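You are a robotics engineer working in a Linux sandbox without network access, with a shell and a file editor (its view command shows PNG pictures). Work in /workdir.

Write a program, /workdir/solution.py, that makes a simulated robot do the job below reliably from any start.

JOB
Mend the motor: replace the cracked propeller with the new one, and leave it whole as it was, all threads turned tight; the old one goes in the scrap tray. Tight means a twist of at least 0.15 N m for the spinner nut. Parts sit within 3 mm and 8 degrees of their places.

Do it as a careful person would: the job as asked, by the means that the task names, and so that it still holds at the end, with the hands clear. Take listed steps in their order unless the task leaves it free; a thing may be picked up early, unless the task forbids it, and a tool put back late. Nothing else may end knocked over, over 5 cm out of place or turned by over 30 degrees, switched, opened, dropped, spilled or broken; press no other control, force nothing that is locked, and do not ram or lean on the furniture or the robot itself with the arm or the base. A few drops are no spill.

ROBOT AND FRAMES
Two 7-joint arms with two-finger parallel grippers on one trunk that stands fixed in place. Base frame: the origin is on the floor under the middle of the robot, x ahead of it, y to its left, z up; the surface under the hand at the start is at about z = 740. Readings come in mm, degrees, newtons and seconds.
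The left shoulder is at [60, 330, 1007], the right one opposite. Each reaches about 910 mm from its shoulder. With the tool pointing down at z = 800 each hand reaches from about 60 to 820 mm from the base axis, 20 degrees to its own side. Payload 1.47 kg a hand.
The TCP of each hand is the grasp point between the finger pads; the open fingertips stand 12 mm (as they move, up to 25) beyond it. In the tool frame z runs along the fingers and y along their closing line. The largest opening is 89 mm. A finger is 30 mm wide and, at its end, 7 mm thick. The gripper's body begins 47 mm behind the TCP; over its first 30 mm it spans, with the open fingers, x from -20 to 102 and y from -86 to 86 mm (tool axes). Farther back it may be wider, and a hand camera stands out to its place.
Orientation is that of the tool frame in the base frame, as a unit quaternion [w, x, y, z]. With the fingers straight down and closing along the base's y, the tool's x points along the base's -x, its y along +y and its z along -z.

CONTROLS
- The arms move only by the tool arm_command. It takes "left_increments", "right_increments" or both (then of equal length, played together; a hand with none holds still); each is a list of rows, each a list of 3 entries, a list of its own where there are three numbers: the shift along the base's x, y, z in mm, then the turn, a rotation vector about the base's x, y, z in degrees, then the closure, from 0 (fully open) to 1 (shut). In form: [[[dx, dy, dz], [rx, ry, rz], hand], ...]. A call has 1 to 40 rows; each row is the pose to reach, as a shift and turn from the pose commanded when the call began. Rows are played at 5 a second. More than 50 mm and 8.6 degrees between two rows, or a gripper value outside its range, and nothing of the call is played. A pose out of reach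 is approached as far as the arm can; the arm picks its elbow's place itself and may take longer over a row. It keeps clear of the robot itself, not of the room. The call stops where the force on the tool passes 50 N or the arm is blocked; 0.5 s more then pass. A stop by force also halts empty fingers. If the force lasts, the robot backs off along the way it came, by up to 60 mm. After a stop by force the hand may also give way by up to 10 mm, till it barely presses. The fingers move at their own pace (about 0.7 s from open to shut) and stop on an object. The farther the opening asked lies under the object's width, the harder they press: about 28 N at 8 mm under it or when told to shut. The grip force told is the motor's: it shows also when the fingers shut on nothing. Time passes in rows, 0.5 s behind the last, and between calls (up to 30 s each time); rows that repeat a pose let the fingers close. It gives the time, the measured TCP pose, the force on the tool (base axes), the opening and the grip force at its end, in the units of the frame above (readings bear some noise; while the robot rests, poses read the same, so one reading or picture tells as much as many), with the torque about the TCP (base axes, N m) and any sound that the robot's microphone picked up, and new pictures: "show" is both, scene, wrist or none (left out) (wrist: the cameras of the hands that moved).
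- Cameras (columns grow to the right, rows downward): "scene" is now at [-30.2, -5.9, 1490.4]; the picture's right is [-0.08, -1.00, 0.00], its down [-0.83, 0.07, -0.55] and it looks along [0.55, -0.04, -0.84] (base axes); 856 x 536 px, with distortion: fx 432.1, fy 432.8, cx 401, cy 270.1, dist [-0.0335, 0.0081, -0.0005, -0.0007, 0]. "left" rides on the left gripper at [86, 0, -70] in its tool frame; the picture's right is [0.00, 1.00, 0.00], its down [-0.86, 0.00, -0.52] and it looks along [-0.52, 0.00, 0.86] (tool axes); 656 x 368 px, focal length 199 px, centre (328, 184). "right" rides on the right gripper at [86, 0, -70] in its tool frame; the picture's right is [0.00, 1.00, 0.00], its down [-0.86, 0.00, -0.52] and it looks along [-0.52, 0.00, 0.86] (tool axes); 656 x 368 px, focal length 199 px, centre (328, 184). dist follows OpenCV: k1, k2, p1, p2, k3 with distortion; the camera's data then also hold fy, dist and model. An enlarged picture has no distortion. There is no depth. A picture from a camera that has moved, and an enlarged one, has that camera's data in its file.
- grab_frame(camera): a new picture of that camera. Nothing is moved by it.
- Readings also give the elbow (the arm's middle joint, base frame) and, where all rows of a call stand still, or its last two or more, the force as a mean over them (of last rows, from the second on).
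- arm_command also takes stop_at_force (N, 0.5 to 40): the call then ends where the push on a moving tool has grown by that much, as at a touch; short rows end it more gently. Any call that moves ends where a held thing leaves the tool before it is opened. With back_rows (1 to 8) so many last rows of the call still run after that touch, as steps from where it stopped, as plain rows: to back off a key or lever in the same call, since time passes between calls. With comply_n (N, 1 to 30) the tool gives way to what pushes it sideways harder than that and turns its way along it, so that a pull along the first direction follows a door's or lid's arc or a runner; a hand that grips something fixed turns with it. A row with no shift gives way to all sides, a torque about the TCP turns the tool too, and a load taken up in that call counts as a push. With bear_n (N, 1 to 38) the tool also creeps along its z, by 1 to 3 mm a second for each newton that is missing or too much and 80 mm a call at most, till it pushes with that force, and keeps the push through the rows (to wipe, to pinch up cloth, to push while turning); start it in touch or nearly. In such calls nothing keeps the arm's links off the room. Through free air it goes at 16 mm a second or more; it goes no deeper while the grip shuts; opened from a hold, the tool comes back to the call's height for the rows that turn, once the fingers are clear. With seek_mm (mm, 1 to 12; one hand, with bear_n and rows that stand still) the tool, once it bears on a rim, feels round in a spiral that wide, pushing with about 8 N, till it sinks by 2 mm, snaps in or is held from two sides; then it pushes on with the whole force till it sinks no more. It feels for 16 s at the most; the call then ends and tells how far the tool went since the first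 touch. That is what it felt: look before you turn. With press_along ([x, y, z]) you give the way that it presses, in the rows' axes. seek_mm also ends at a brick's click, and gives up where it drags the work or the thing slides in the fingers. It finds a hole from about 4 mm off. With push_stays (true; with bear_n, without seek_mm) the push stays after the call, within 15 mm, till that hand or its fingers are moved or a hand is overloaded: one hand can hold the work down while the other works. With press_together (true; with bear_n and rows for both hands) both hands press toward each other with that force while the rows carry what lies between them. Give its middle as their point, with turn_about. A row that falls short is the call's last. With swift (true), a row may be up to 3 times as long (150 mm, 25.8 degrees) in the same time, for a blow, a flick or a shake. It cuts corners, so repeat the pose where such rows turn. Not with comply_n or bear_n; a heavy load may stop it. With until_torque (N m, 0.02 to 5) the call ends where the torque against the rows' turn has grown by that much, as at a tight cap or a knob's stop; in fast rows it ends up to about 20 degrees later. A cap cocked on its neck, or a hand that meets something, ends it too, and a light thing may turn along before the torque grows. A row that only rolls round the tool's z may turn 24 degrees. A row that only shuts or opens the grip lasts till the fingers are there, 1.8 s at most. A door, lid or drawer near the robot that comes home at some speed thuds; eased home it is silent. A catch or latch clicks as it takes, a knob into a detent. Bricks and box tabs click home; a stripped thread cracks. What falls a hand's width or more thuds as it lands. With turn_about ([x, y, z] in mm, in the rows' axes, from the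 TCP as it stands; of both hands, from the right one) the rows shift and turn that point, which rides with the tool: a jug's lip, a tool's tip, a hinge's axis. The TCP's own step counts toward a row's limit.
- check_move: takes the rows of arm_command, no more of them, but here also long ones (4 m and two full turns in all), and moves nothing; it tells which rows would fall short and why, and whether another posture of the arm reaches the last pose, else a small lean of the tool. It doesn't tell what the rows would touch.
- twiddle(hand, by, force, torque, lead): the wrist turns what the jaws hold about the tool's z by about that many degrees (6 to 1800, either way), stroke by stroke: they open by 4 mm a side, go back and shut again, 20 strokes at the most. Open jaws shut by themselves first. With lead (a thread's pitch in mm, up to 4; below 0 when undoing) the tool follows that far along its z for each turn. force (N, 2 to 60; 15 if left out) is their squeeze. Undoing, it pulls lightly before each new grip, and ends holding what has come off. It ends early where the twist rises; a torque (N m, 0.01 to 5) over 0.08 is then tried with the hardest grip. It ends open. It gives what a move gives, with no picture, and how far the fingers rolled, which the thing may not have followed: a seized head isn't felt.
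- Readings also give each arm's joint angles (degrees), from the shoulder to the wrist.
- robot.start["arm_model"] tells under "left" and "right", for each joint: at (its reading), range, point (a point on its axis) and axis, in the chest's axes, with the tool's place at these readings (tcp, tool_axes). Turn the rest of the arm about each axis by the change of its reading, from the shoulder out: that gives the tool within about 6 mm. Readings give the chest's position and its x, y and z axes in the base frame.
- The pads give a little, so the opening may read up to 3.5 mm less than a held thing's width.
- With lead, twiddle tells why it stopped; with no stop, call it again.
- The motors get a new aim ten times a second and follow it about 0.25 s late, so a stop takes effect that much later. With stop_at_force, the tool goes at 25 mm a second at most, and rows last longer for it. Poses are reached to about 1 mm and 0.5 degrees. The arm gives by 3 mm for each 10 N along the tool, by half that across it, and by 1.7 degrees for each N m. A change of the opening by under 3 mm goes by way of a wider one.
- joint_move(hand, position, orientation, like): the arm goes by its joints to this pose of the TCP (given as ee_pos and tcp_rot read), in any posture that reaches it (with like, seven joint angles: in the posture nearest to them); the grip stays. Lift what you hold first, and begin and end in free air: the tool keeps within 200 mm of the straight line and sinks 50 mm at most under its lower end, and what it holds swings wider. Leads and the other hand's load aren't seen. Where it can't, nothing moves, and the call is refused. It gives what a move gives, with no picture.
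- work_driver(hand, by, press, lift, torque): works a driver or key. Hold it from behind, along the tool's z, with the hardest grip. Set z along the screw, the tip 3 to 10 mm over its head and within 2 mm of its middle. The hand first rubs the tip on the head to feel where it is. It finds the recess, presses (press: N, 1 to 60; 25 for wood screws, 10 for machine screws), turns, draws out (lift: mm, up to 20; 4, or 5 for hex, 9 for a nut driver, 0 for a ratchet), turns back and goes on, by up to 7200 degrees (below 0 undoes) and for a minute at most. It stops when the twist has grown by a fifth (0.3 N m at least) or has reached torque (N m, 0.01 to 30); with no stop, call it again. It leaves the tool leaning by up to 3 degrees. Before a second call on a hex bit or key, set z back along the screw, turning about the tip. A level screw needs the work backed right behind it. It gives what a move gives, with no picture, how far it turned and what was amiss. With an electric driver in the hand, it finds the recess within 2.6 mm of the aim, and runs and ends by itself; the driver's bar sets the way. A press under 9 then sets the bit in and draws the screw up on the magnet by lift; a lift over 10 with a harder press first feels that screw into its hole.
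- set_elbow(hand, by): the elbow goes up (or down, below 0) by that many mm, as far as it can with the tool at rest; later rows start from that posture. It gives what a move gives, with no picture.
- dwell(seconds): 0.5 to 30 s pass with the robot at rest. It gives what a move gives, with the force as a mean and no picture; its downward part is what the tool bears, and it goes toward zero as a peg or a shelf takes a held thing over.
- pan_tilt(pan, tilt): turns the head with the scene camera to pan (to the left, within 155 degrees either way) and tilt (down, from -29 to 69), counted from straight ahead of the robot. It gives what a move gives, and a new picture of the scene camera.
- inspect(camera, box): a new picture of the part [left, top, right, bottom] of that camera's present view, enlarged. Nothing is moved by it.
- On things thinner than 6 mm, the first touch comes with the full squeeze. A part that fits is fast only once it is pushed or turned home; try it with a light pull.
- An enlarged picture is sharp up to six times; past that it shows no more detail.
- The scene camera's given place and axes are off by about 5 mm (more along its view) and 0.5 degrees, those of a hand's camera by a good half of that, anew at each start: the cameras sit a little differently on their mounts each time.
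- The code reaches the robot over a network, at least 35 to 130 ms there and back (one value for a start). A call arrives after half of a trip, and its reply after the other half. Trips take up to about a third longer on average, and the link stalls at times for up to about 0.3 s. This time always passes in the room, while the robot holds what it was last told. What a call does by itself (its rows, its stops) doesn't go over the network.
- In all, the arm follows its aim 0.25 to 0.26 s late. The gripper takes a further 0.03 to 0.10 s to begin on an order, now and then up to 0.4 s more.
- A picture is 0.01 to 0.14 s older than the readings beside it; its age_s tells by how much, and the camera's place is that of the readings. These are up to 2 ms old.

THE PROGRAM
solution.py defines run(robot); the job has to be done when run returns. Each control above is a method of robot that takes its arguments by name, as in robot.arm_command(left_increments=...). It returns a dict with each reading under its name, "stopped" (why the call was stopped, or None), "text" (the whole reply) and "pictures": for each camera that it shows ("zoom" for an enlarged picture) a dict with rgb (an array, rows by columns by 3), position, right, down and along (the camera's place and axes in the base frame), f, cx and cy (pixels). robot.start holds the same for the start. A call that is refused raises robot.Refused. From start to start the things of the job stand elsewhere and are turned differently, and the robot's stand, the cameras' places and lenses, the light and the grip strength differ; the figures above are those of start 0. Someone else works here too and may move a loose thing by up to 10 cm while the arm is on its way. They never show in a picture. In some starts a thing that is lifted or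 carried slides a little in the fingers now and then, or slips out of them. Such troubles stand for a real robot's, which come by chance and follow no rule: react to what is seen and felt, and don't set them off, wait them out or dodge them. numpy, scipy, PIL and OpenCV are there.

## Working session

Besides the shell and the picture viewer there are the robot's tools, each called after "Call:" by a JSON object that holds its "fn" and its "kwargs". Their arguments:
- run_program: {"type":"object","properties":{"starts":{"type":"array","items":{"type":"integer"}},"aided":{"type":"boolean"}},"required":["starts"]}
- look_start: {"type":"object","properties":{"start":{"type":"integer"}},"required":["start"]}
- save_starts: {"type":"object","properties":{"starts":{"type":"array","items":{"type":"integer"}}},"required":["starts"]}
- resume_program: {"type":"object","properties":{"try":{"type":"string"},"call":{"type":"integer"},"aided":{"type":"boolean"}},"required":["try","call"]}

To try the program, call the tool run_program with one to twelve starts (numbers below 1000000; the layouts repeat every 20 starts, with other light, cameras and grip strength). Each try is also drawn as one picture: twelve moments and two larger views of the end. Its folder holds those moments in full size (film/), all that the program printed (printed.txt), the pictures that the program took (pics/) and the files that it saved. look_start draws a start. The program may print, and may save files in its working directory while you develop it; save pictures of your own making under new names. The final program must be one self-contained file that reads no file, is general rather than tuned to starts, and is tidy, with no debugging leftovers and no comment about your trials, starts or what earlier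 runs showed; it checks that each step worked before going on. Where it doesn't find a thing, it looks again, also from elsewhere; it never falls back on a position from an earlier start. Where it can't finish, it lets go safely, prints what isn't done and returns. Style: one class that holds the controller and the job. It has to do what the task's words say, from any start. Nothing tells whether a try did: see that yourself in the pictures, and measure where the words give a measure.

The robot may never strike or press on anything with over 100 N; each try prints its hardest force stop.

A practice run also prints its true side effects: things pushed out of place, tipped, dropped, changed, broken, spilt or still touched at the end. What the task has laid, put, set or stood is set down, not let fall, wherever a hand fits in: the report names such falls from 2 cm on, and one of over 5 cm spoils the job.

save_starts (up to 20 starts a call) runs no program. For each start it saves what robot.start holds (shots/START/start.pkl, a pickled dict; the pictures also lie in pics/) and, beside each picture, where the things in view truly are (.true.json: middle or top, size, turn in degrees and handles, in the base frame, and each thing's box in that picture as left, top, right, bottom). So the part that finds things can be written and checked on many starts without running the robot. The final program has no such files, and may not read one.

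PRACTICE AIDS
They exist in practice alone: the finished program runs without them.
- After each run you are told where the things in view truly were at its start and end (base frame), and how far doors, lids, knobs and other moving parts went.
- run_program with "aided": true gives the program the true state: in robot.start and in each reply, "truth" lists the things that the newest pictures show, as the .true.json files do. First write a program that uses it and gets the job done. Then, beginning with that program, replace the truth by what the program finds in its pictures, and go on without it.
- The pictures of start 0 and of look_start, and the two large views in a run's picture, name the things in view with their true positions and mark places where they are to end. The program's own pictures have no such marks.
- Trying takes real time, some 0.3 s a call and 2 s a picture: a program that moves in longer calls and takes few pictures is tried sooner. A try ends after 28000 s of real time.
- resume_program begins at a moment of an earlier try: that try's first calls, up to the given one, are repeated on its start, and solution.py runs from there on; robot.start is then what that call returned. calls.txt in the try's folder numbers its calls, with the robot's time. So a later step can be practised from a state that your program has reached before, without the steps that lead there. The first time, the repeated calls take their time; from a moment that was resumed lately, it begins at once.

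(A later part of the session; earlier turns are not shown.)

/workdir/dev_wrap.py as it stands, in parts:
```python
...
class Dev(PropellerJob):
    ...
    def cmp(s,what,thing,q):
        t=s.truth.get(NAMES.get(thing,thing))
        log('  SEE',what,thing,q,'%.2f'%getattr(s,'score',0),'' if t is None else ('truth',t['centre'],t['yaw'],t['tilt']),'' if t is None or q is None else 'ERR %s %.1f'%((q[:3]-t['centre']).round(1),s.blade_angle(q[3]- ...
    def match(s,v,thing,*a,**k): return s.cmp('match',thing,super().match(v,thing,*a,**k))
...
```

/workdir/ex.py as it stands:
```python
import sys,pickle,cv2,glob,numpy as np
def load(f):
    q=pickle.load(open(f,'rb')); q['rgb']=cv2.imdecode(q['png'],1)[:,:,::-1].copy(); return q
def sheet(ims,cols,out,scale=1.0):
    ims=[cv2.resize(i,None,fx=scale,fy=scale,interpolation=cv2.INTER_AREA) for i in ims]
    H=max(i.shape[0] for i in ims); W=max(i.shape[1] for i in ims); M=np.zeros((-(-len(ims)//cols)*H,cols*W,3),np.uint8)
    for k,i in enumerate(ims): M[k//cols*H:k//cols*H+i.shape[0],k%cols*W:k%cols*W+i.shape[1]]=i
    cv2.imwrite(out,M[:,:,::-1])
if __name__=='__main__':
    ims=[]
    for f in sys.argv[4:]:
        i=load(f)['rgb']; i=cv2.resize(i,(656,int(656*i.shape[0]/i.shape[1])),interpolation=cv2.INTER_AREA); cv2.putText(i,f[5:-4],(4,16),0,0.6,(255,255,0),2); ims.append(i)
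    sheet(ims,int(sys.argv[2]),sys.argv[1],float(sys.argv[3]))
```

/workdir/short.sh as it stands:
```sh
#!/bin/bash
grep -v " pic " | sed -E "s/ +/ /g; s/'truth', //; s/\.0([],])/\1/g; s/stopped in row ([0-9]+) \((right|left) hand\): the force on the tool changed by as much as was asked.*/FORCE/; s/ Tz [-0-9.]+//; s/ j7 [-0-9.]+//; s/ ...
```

```bash
cd /workdir; L=runs/025_start246/log.txt; n=$(grep -n "new propeller slipped" $L | cut -d: -f1); tail -n +$((n-9)) $L | head -70 | sed -E "s/ +/ /g; s/'truth', //; s/\.0([],])/\1/g; s/ Tz [-0-9.]+//; s/ j7 [-0-9.]+//" | cut -c1-150 | grep -v "^#.* o 0\.[0-9] [12]" | head -52; R=runs/025_start241; python3 ex.py tmp/a.png 2 1.0 $R/d020* $R/d021* $R/d022* $R/d026*
```

```text
#172 mv l 480.0 [563.6 209. 816.2] y148.2 [ 0.3 -0. ] F [0.4, -0.1, -1.2] o 30.7 0.0 
#173 mv {'stop_at_force': 5} l 482.9 [565. 210.1 770.1] y148.2 [ 0.3 -0. ] F [-0.6, -0.5, -0.2] o 30.7 0.0 
#174 mv l 484.1 [564.6 209.3 766.2] y148.0 [-0.4 0.1] F [0.1, -0.1, 0.1] o 30.7 0.0 
#175 mv l 485.1 [564.7 209.3 767.6] y148.0 [-0.4 0.1] F [-0.3, -0.5, -0.5] o 30.7 0.0 
#176 mv l 486.0 [563.7 209.1 767.3] y148.0 [-0.2 -0.3] F [-0.5, 0.6, 0] o 30.7 0.1 
#177 mv l 488.0 [563.7 209.1 767.3] y148.0 [-0.2 -0.3] F [0.3, 0.1, 0.8] o 20.0 25.0 
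#178 mv l 491.2 [563.6 209.9 864.5] y148.0 [-0.2 -0.3] F [0.7, -0.5, 0.4] o 20.0 25.0 
PRINT Setback: the new propeller slipped out of the fingers
#181 mv l 497.0 [524. 60.5 866.1] y100.4 [ 0.1 -0.2] F [-0.3, -0.1, -0.7] o 40.2 0.0 
#182 mv l 497.9 [524.1 60.7 884.9] y100.4 [ 0.1 -0.1] F [0.5, -0.5, -0.1] o 40.2 0.1 
#183 mv l 499.9 [ 524.9 61.5 1109.5] y100.4 [ 0.1 -0.2] F [0.6, -0.1, -0.9] o 40.2 0.0 
#184 joint_move l 502.4 [ 329.7 579.7 1110.1] y129.8 [-0.1 0.2] F [-0.3, -0.7, 1.4] o 40.2 0.1 
#185 mv l 506.6 [513.4 33.1 966.6] y90.2 [ 0.2 -0.3] F [-0.1, -0.2, -0.5] o 34.0 0.0 
#186 mv l 508.4 [515.2 33.1 887.3] y90.2 [ 0.2 -0.2] F [-0.6, 0.1, -0.3] o 34.0 0.1 
 pic 27 left (368, 656) 199.0
 SEE match new propeller None 0.50 ([540, 125, 748], 115, 15) 
#188 mv l 510.8 [525. 60.9 884.1] y100.4 [ 0. -0.4] F [0.5, 0.7, -0.2] o 30.7 0.0 
 pic 28 left (368, 656) 199.0
 SEE match new propeller [540.5 126.5 746. 116. ] 0.83 ([540, 125, 748], 115, 15) ERR [ 0.5 1.5 -2. ] 1.0
#190 mv l 513.5 [525. 57.4 964. ] y100.4 [ 0.1 -0.3] F [0.1, 0.1, 0.5] o 30.7 0.2 
#191 mv l 518.2 [537.8 112.5 963.6] y256.9 [0.1 0.3] F [0, 0.4, 0.9] o 30.7 0.1 
#192 mv l 519.8 [539.9 124.7 964.7] y296.0 [-0.4 -0.1] F [0.2, 0.2, 0] o 30.7 0.0 
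#193 mv l 521.6 [540.6 125.6 884.7] y295.9 [ 0.1 -0.1] F [1, 0.3, 0.1] o 30.7 0.0 
 pic 29 left (368, 656) 199.0
 SEE match new propeller [542. 122. 746. 116.] 0.91 ([540, 125, 748], 115, 15) ERR [ 2. -3. -2.] 1.0
#195 mv l 524.1 [542.2 121.9 869.2] y295.9 [ 0.1 -0.1] F [-0.6, -0.7, -0.2] o 30.7 0.0 
#196 mv {'stop_at_force': 5} l 526.8 [541.8 121. 816.7] y295.9 [ 0.1 -0.1] F [-0.3, -0.4, -0.1] o 30.7 0.0 
#197 mv l 528.0 [541.8 121.1 816.5] y295.9 [ 0.1 -0.1] F [-0.3, -0.6, -0.5] o 30.7 0.1 
 pic 30 left (368, 656) 199.0
 SEE match new propeller [542. 122. 746. 116.] 0.89 ([540, 125, 748], 115, 15) ERR [ 2. -3. -2.] 1.0
#199 mv l 529.9 [541.8 121.1 816.5] y295.9 [ 0.1 -0.1] F [0.3, -0.3, -0.5] o 30.7 0.1 
#200 mv {'stop_at_force': 5} l 533.1 [542.3 121.7 772.8] y296.2 [-0.1 -0.1] F [-0.5, -0.2, 0.5] o 30.7 0.1 ["stopped in row 12 (left hand): the force 
#201 mv l 534.3 [542. 121.7 776. ] y295.8 [-0.1 -0.1] F [-0.6, 0.5, 0.3] o 30.7 0.0 
#205 mv l 540.9 [542.8 120.5 780.1] y295.8 [ 0. -0.3] F [-0.1, -0.2, 0.1] o 30.8 0.2 
#206 mv l 542.3 [542.6 120.8 881.2] y295.8 [ 0. -0.3] F [-0.1, -0.1, -1.5] o 30.8 0.0 
#207 mv l 543.7 [541.7 121.6 881.2] y295.8 [ 0. -0.3] F [0.7, 0.1, 0.1] o 30.8 0.1 
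 pic 31 left (368, 656) 199.0
 SEE match new propeller [548. 123.5 746. 108. ] 0.90 ([547, 126, 748], 108, 14) ERR [ 1. -2.5 -2. ] 0.0
#209 mv l 546.1 [548.2 123.7 867.5] y288.1 [0.3 0.2] F [0.6, -0.1, 0] o 30.8 0.0 
#210 mv {'stop_at_force': 5} l 548.9 [547.2 123.4 815.4] y288.2 [0.1 0.3] F [-0.2, 0, -0.1] o 30.8 0.0 
#211 mv l 550.0 [547.6 123.5 816. ] y288.2 [0.2 0.1] F [0.5, 0, 0.4] o 30.8 0.0 
 pic 32 left (368, 656) 199.0
 SEE match new propeller [548. 123.5 746. 108. ] 0.89 ([547, 126, 748], 108, 14) ERR [ 1. -2.5 -2. ] 0.0
#213 mv l 551.9 [547.5 123.5 816. ] y288.2 [0.2 0.1] F [-0.6, 0, -0.4] o 30.8 0.1 
#214 mv {'stop_at_force': 5} l 554.8 [548.9 124.2 769.6] y288.2 [0.2 0.1] F [-0.6, -0.2, 0.1] o 30.8 0.0 
#215 mv l 556.0 [549.4 124. 767.6] y287.7 [-0.4 0.3] F [0, -0.4, -0.4] o 30.8 0.1 
#216 mv l 557.0 [548.1 123.4 768.5] y288.1 [-0. -0.2] F [0.3, 0.3, 0.2] o 30.8 0.0 
#217 mv l 557.9 [548.1 123.4 767.4] y288.1 [-0. -0.2] F [0.1, 0.5, 0.2] o 30.8 0.0 
#218 mv l 559.9 [548. 123.4 767.4] y288.1 [-0. -0.2] F [0.7, -1, 0] o 22.1 24.8 
#219 mv l 561.7 [548. 123.4 767.4] y288.1 [-0. -0.2] F [0.6, 0.3, 0.5] o 30.9 0.0 
#220 mv l 563.2 [549.1 123.5 886.8] y288.1 [ 0.1 -0.2] F [0.7, -1.1, 0] o 30.9 0.1 
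#221 mv l 564.6 [548.8 124.4 886.3] y288.1 [-0. -0.2] F [0.3, 0, 0] o 30.9 0.1 
```

View /workdir/tmp/a.png

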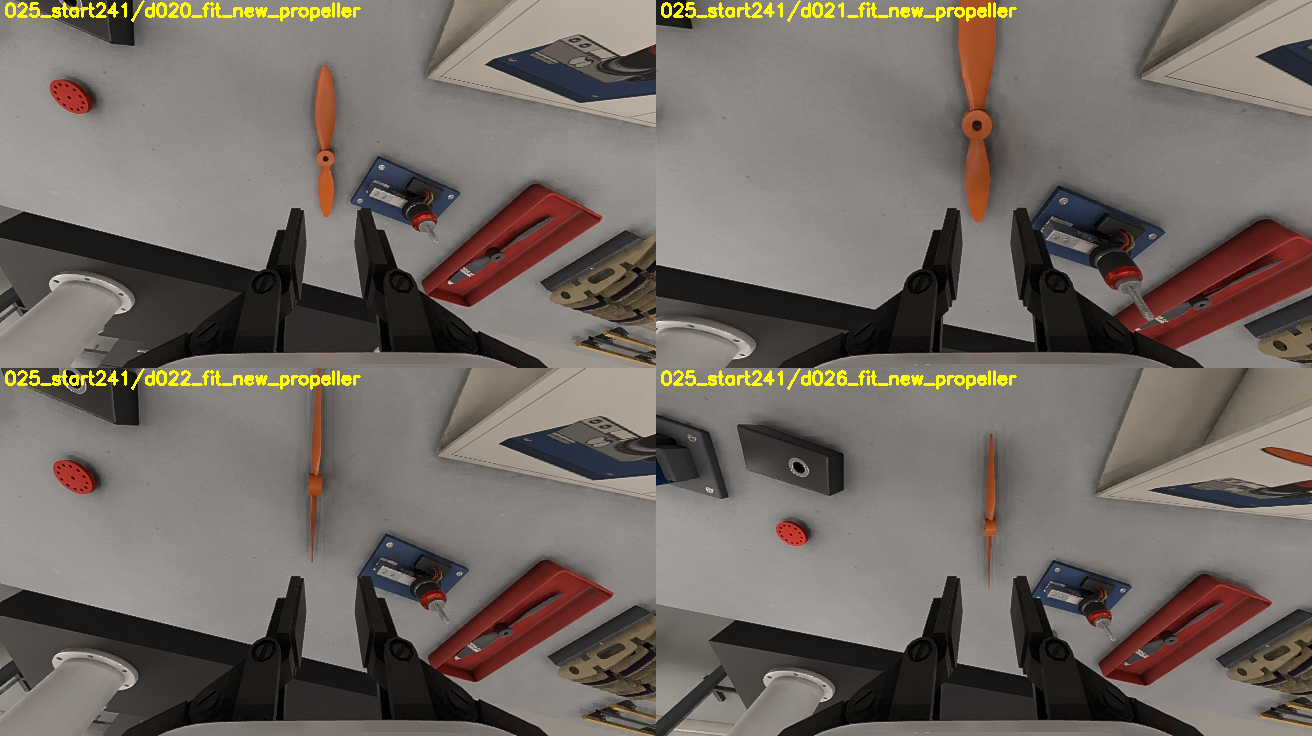

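```bash
cd /workdir && wc -l core.py && sed -n 1,420p core.py
```

```text
1119 core.py
"""Replace the cracked propeller of the motor with the new one.

One hand works at a time, the other waits at the side.  It unscrews the spinner
nut and stands it on the table, lays the cracked propeller in the scrap tray,
puts the new one on the shaft and screws the nut back on, tight.  Each step first
looks or feels how things stand, so it can be taken again after a setback.

Lengths are in mm and angles in degrees, in the base frame.  Heights named by
constants count from the table top.  The pose of a flat thing is [x, y, z, yaw];
that of the nut is [x, y, z, heading of its tip, tilt].
"""
from contextlib import suppress

import cv2
import numpy as np
from scipy import ndimage
from scipy.optimize import least_squares
from scipy.spatial import cKDTree
from scipy.spatial.transform import Rotation

UP = np.array([0.0, 0.0, 1.0])
DOWN = np.diag([-1.0, 1.0, -1.0])       # tool axes at yaw 0, fingers straight down
SHOULDER_X, SHOULDER_Y = 60.0, 330.0
EASY_REACH = 625.0                      # level distance from the shoulder
TABLE_MIDDLE = (460.0, 0.0)             # of the part that is searched
FULL_OPENING = 89.3
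FINGER_REACH = 24.6                     # shut fingertips beyond the TCP

# The stand: a blue plate with four screws, its x along the plate's length.
PLATE_TOP = 8.2
SCREWS = np.array([[x, y, 0.0] for x in (-51, 51) for y in (-26, 26)])
SHAFT_OFFSET = 10.0                     # from the plate's middle, along its length
BELL_TOP, BELL_RADIUS = 45.0, 13.0
HUB_SEAT = 60.0                         # middle of a propeller that is home
SHAFT_TOP = 76.0

# The nut: a knurled band under a dome.  Its heights are those of its base.
NUT_WIDTH, NUT_HEIGHT, NUT_BAND = 26.0, 31.0, 11.5
NUT_PROFILE = np.array([[0, 12.8], [11.5, 12.8], [12, 12.3], [16, 11.7], [20, 10.3], [24, 8.0],
                        [27.5, 5.2], [30, 2.4]])        # height, radius
FLUTE = 12                              # degrees from one flute of the knurl to the next
NUT_SEAT, THREAD_START = 66.0, 72.0
NUT_GRIP = 27.5                         # TCP above the nut's base
LYING_TILT, LYING_HEIGHT = 104.0, 12.2  # its axis and its middle when it lies on its side
PICK_PITCH, STAND_PITCH = -25, 58       # the hand's lean before and after standing it up
LEAD = 1.0                              # of the thread
TIGHT, JUST_TIGHT = 0.22, 0.17          # N m, with a margin over the 0.15 asked for

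# The propellers and the tray.
HUB_WIDTH, HUB_HALF_HEIGHT = 20.0, 6.0
HUB_GRIP = 21.0                         # TCP above the hub's middle
BLADE = np.array([[10, 4.7], [20, 6.6], [30, 8.8], [42, 10.4], [55, 9.7], [68, 8.0],
                  [82, 5.0], [88, 2.5]])        # radius, half width
TRAY_FLOOR, TRAY_RIM = 4.0, 25.0

# Per thing: its colour, its outline in one quadrant, and the least match that counts.
PROPELLER = np.vstack([[[0, 10], [6, 8]], BLADE])
SHAPES = {
    "stand": ("blue", np.array([[0, 35], [60, 35]]), 0.2),
    "tray": ("red", np.array([[0, 50], [115, 50]]), 0.3),
    "new propeller": ("orange", PROPELLER, 0.5),
    "cracked propeller": ("grey", PROPELLER, 0.45),
}

# Heights of the TCP.
TABLE_GRIP = 27.3                       # for the nut or a hub on the table
SKIM, CARRY, LOOK, TRAVEL, PARK = 54.0, 124.0, 145.0, 225.0, 370.0

# Views of the stand: wrist yaw, pitch, range, and how far off the picture's middle it lies.
STAND_VIEWS = [(90, 0, 255, 0), (90, 25, 240, 0), (35, 0, 260, 20),
               (90, -15, 290, 0), (180, 0, 260, 28), (270, 0, 255, 0)]


class PropellerJob:
    """Controller and job.  A step that goes wrong raises RuntimeError and is tried again."""

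    def __init__(self, robot):
        self.robot = robot
        self.state = dict(robot.start)
        self.table = 740.0
        self.last_view = {}             # of each camera
        self.white = {}                 # the table's colour in each camera
        self.mount = np.zeros(6)        # correction of the hand camera, in the tool frame
        self.shift = {name: np.zeros(3) for name in ("scene", "left", "right")}
        self.seen = {}                  # where each thing was last seen, put or lost
        self.held = None
        self.background = None          # the table before anything was touched
        self.clutter = None             # points that are not free table
        self.ground = None              # points where a loose thing can lie
        self.axis = self.blade_yaw = None       # of the motor, and of a propeller that is home
        self.calibrated = None          # the hand that has located the motor
        self.use("right")

    # ------------------------------------------------------------------ geometry

    @staticmethod
    def turn(yaw):
        return Rotation.from_euler("z", yaw, degrees=True).as_matrix()

    @staticmethod
    def rays(angles):
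        """Level unit vectors at these angles."""
        angles = np.radians(angles)
        return np.stack([np.cos(angles), np.sin(angles), np.zeros_like(angles)], -1)

    @staticmethod
    def blade_angle(angle):
        """The same line's angle between -90 and 90."""
        return (angle + 90) % 180 - 90

    @staticmethod
    def grid(centre, half, step):
        """A level square of points, indexed by x and then y."""
        ticks = np.arange(-int(half / step), int(half / step) + 1) * step
        x, y = np.meshgrid(ticks, ticks, indexing="ij")
        return np.stack([x, y, np.zeros_like(x)], -1) + centre[:3]

    @staticmethod
    def mirrored(quarter):
        """Level points in all four quadrants, from the x and y of those in one."""
        return np.pad(np.vstack([quarter * [x, y] for x in (1, -1) for y in (1, -1)]), ((0, 0), (0, 1)))

    @staticmethod
    def reach(place, side):
        """Level distance from the shoulder on one side."""
        return np.hypot(place[..., 0] - SHOULDER_X, place[..., 1] - side * SHOULDER_Y)

    def within_reach(self, place):
        """The nearest point at the same height that the hand reaches with ease."""
        shoulder = np.array([SHOULDER_X, self.side * SHOULDER_Y, place[2]])
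        return shoulder + (place - shoulder) * min(1, EASY_REACH / self.reach(place, self.side))

    def tool_axes(self, yaw, pitch):
        """A pitch above zero leans the hand away from its camera's side."""
        return self.turn(yaw) @ Rotation.from_euler("y", pitch, degrees=True).as_matrix() @ DOWN

    def nut_axis(self, heading, tilt):
        return np.sin(np.radians(tilt)) * self.rays(heading) + np.cos(np.radians(tilt)) * UP

    def at(self, place, height):
        """The point at this height over the table, above a place."""
        return np.array([place[0], place[1], self.table + height])

    # ------------------------------------------------------------------ the arm

    def use(self, hand):
        self.hand = hand
        self.side = 1 if hand == "left" else -1
        self.closure = max(0.0, 1 - self.opening / FULL_OPENING)
        self.aim = (self.tcp, self.axes)

    def choose_hand(self, *places):
        """Change hands if the motor or one of these places is too far, and have the motor located."""
        own, other = (self.reach(np.array([place[:2] for place in (self.axis, *places)]), side).max()
                      for side in (self.side, -self.side))
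        if own > max(EASY_REACH, other) + 25:
            self.park()
            self.use("left" if self.hand == "right" else "right")
        if self.calibrated != self.hand:
            self.locate_motor()

    @property
    def tcp(self):
        return np.array(self.state[self.hand + "_ee_pos"], float)

    @property
    def axes(self):
        w, x, y, z = self.state[self.hand + "_tcp_rot"]
        return Rotation.from_quat([x, y, z, w]).as_matrix()

    @property
    def opening(self):
        return self.state[self.hand + "_opening"]

    @property
    def yaw(self):
        return self.attitude(self.axes)[0]

    def call(self, control, **arguments):
        reply = getattr(self.robot, control)(**arguments)
        self.state.update(reply)
        return reply

    def bearing(self, place):
        """How far inward of the shoulder a place lies."""
        inward = SHOULDER_Y - self.side * place[1]
        return np.degrees(np.arctan2(inward, place[0] - SHOULDER_X))

    def wrist_angle(self, place, yaw):
        """About where the last joint stands when the tool points down there."""
        return self.side * yaw + self.bearing(place) - 180

    def attitude(self, axes):
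        """The yaw, unwrapped by the last joint's reading, and the tilt of tool axes."""
        level = axes @ DOWN
        yaw = np.degrees(np.arctan2(level[1, 0] - level[0, 1], level[0, 0] + level[1, 1]))
        excess = self.state[self.hand + "_joint angles"][6] - self.wrist_angle(self.tcp, yaw)
        yaw += self.side * 360 * round(excess / 360)
        return yaw, Rotation.from_matrix(self.turn(-yaw) @ level).as_rotvec(degrees=True)

    def yaw_along(self, place, line, near=0):
        """The tool yaw along a line that the wrist reaches and that is nearest to another.

        At yaw 0 the camera is on the robot's side, away from the leaflets.
        """
        options = [yaw for yaw in line % 180 + 180 * np.arange(-2, 2) if abs(self.wrist_angle(place, yaw)) < 150]
        return min(options, key=lambda yaw: self.side * yaw / 400 - np.cos(np.radians(yaw - near)))

    def move(self, goal=None, yaw=None, pitch=0, opening=None, step=35, hold=2, via=(), **options):
        """Move in straight lines; True if a force that was felt for ended the move."""
        begin, begin_axes = self.aim
        begin_yaw, begin_tilt = self.attitude(begin_axes)
        goal = begin if goal is None else np.asarray(goal, float)
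        swing = 0 if yaw is None else yaw - begin_yaw
        lean = np.zeros(3) if yaw is None else np.array([0, pitch, 0]) - begin_tilt
        if opening is not None:
            self.closure = 1 - opening / FULL_OPENING
        places, least = [begin], max(1, np.hypot(swing, np.linalg.norm(lean)) / 8)
        for corner in (*via, goal):
            count = int(np.ceil(max(least, np.linalg.norm(corner - places[-1]) / step)))
            places.extend(np.linspace(places[-1], corner, count + 1)[1:])
        poses = [(place, self.turn(begin_yaw + swing * part)
                  @ Rotation.from_rotvec(begin_tilt + lean * part, degrees=True).as_matrix() @ DOWN)
                 for place, part in zip(places, np.linspace(0, 1, len(places)))][1:]
        poses += poses[-1:] * hold
        batch = 40 if abs(swing) < 150 else 20
        for first in range(0, len(poses), batch):
            origin, origin_axes = self.aim
            rows = [[(place - origin).tolist(),
                     Rotation.from_matrix(axes @ origin_axes.T).as_rotvec(degrees=True).tolist(),
                     float(self.closure)] for place, axes in poses[first:first + batch]]
            reply = self.call("arm_command", **{self.hand + "_increments": rows}, **options)
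            self.aim = poses[first + len(rows) - 1]
            short = "out of reach" in reply["text"]
            if reply["stopped"] or short or "bear_n" in options:
                self.aim = (self.tcp, self.axes)
                if "left the tool" in reply["text"]:
                    self.move(hold=3)
                    return self.move(goal, yaw, pitch, opening, step, hold, via, **options)
                self.check_held()
                if short or not options:
                    raise RuntimeError("the arm stopped short: %s" % (reply["stopped"] or "out of reach"))
                return True
        if hold:
            # The next rows count from the pose commanded, which the joints' friction
            # leaves somewhere between the pose asked for and the pose reached.
            place, axes = self.aim
            lag = Rotation.from_matrix(self.axes @ axes.T).as_rotvec()
            self.aim = (place + 0.6 * (self.tcp - place), Rotation.from_rotvec(0.4 * lag).as_matrix() @ axes)
        self.check_held()
        return False

    def settle(self, goal, yaw, pitch=0):
        """Go to a pose nearby and correct until the hand is there."""
        self.move(goal, yaw, pitch, step=12)
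        for _ in range(4):
            if np.linalg.norm(self.tcp - goal) < 0.7:
                break
            self.move(goal, yaw, pitch, hold=1)

    def lower(self, height, force=4, step=1.5):
        """Go straight down, feeling; True if something was touched."""
        return self.move(self.at(self.aim[0], height), step=step, hold=0, stop_at_force=force)

    def rise(self, height, step=35):
        if self.tcp[2] < self.table + height - 2:
            self.move(self.at(self.aim[0], height), step=step, hold=0)

    def travel(self, place, height, yaw, opening):
        """Take the empty hand to a height above a place; far moves and turns go over everything."""
        if np.linalg.norm(self.tcp[:2] - place[:2]) > 40 or abs(yaw - self.yaw) > 30:
            self.rise(TRAVEL)
            self.move(self.at(place, max(height, TRAVEL)), yaw, opening=opening, hold=0)
        self.rise(min(height, LOOK))
        self.move(self.at(place, height), yaw, opening=opening, hold=3)

    def carry(self, place, yaw):
        """Take what is held to a place, over the shaft's height.

        The nut would roll far from up there, so where the table is free it is carried and turned low.
        """
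        if self.held != "nut":
            self.rise(CARRY, step=8)
            self.move(self.at(place, CARRY), yaw, step=18)
            return
        begin, end = self.aim[0], self.at(place, 0)
        way = np.linspace(begin, end, 2 + int(np.linalg.norm(end[:2] - begin[:2]) / 20))
        low = (self.clearance(way) > 45) & (self.floor(way) == 0)
        way[:, 2] = self.table + np.where(low, SKIM, CARRY)
        if low[0]:
            self.move(way[0], hold=0)
            self.move(yaw=yaw, hold=0)
        self.move(way[-1], step=25, via=[way[0], *way[:-1]])
        if not low[0]:
            self.move(yaw=yaw, hold=0)

    def park(self):
        """Raise the hand and take it aside, in the posture that the yaw ranges are reckoned for."""
        self.rise(LOOK)
        with suppress(RuntimeError):            # as high as the arm's posture allows
            self.move(self.within_reach(self.at(self.aim[0], PARK)), self.yaw, hold=0)
        place, yaw = self.at([330, self.side * 580], PARK), self.side * 130
        x, y, z, w = Rotation.from_matrix(self.tool_axes(yaw, 0)).as_quat()
        self.call("joint_move", hand=self.hand, position=place.tolist(), orientation=[w, x, y, z],
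                  like=[self.bearing(place), -10, 0, 110, 0, 85, self.wrist_angle(place, yaw)])
        self.aim = (self.tcp, self.axes)

    def grips(self, thing, slack=2):
        width = NUT_WIDTH if thing == "nut" else HUB_WIDTH
        return abs(self.opening + 0.5 - width) < slack and self.state[self.hand + "_gripper_force"] > 5

    def check_held(self):
        if self.held and self.opening < HUB_WIDTH - 8:
            thing, self.held = self.held, None
            self.seen[thing] = np.append(self.tcp, self.yaw)
            raise RuntimeError("the %s slipped out of the fingers" % thing)

    def grasp(self, thing, goal, yaw, pitch=0, slack=2):
        """Feel down round a thing with the fingers as they stand and shut them; True if it is held."""
        self.move(np.append(goal[:2], self.aim[0][2]), yaw, pitch, step=12, hold=1)
        if self.lower(goal[2] - self.table + 3, force=5, step=4):
            if self.tcp[2] > goal[2] + 10:
                self.rise(LOOK)
                return False
            goal = np.append(goal[:2], self.tcp[2] + 3)         # it lies on something, or beside it
        self.settle(goal, yaw, pitch)
        before = self.opening
        self.move(opening=0, hold=4)
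        if self.grips(thing, slack):
            self.held = thing
            return True
        self.move(opening=before, hold=4)
        return False

    def release(self):
        self.seen[self.held], self.held = np.append(self.tcp, self.yaw), None
        self.move(opening=self.opening + 14, hold=4)
        self.rise(LOOK)

    def twiddle(self, by, force, torque):
        """Turn the nut along its thread; gives why the turning ended early, if it did."""
        reply = self.call("twiddle", hand=self.hand, by=by, force=force, torque=torque,
                          lead=LEAD * float(np.sign(by)))
        self.aim = (self.tcp, self.axes)
        self.closure = 1.0 if self.grips("nut") else 1 - (NUT_WIDTH + 12) / FULL_OPENING
        return reply["stopped"] or ""

    def feel_nut(self):
        """The height of the nut's base if it is on the shaft, else None; shut fingers touch its tip."""
        self.travel(self.axis, LOOK, self.yaw_along(self.axis, self.blade_yaw), opening=0)
        self.settle(self.at(self.axis, LOOK - 6), self.yaw)
        touched = self.lower(NUT_SEAT + NUT_HEIGHT + FINGER_REACH - 8, force=3, step=1)
        height = self.tcp[2] - FINGER_REACH - NUT_HEIGHT - self.table
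        self.rise(LOOK)
        return height if touched else None

    # ------------------------------------------------------------------ pictures

    @staticmethod
    def project(view, points):
        """Pixels at which points appear."""
        ray = points - view["position"]
        depth = np.maximum(ray @ view["along"], 1e-3)
        x, y = ray @ view["right"] / depth, ray @ view["down"] / depth
        if view.get("dist") is not None:
            k1, k2, p1, p2, k3 = view["dist"]
            r2 = np.minimum(x * x + y * y, 3)
            radial = 1 + r2 * (k1 + r2 * (k2 + r2 * k3))
            x, y = (x * radial + 2 * p1 * x * y + p2 * (r2 + 2 * x * x),
                    y * radial + 2 * p2 * x * y + p1 * (r2 + 2 * y * y))
        return np.stack([view["cx"] + view["f"] * x, view["cy"] + view.get("fy", view["f"]) * y], -1)

    def sample(self, view, points, image=None):
        """The picture's values at a two-dimensional array of points; black outside the picture."""
        pixels = np.clip(self.project(view, points) - 0.5, -9, 9999).astype(np.float32)
        return cv2.remap(view["image"] if image is None else image,
                         pixels[..., 0], pixels[..., 1], cv2.INTER_LINEAR)

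    @staticmethod
    def remount(view, mount):
        """A hand camera's view, with the camera shifted and turned in the tool frame."""
        tilt = Rotation.from_rotvec(view["axes"] @ mount[3:], degrees=True).as_matrix()
        return dict(view, position=view["position"] + view["axes"] @ mount[:3],
                    **{name: tilt @ view[name] for name in ("right", "down", "along")})

    def develop(self, camera, picture):
        """Correct a picture's camera, and scale its colours so that the table is 1, 1, 1."""
        view = dict(picture, position=picture["position"] - self.shift[camera],
                    camera=camera, tcp=self.tcp, axes=self.axes)
        if camera != "scene":
            view = self.remount(view, self.mount)
        image = picture["rgb"].astype(np.float32)
        middle = self.at(TABLE_MIDDLE if camera == "scene" else self.tcp, 0)
        pixels = self.sample(view, self.grid(middle, 300, 4), cv2.blur(image, (3, 3))).reshape(-1, 3)
        pixels = pixels[pixels.min(1) > 60]
        tints = np.log(pixels / pixels[:, 1:2])
        if camera not in self.white:
            if len(pixels) < 200:
                raise RuntimeError("the %s camera does not see the table" % camera)
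            counts, reds, blues = np.histogram2d(tints[:, 0], tints[:, 2], bins=200, range=[[-0.5, 0.5]] * 2)
            red, blue = np.unravel_index(ndimage.gaussian_filter(counts, 2).argmax(), counts.shape)
            self.white[camera] = 128 * np.exp([reds[red:red + 2].mean(), 0, blues[blue:blue + 2].mean()])
        white = self.white[camera]
        bare = np.abs(tints - np.log(white / white[1])).max(1) < 0.04
        if bare.sum() > 30:
            white *= np.percentile(pixels[bare, 1], 60) / white[1]
        view["image"] = np.float32(image / white)
        return view

    def look(self, camera=None):
        camera = camera or self.hand
        view = self.develop(camera, self.call("grab_frame", camera=camera)["pictures"][camera])
        self.last_view[camera] = view
        return view

    def look_closely(self, points, margin, camera=None):
        """An enlarged picture that holds these points and a margin round them."""
        camera = camera or self.hand
        view = self.last_view.get(camera) or self.look(camera)
        if camera != "scene":
```

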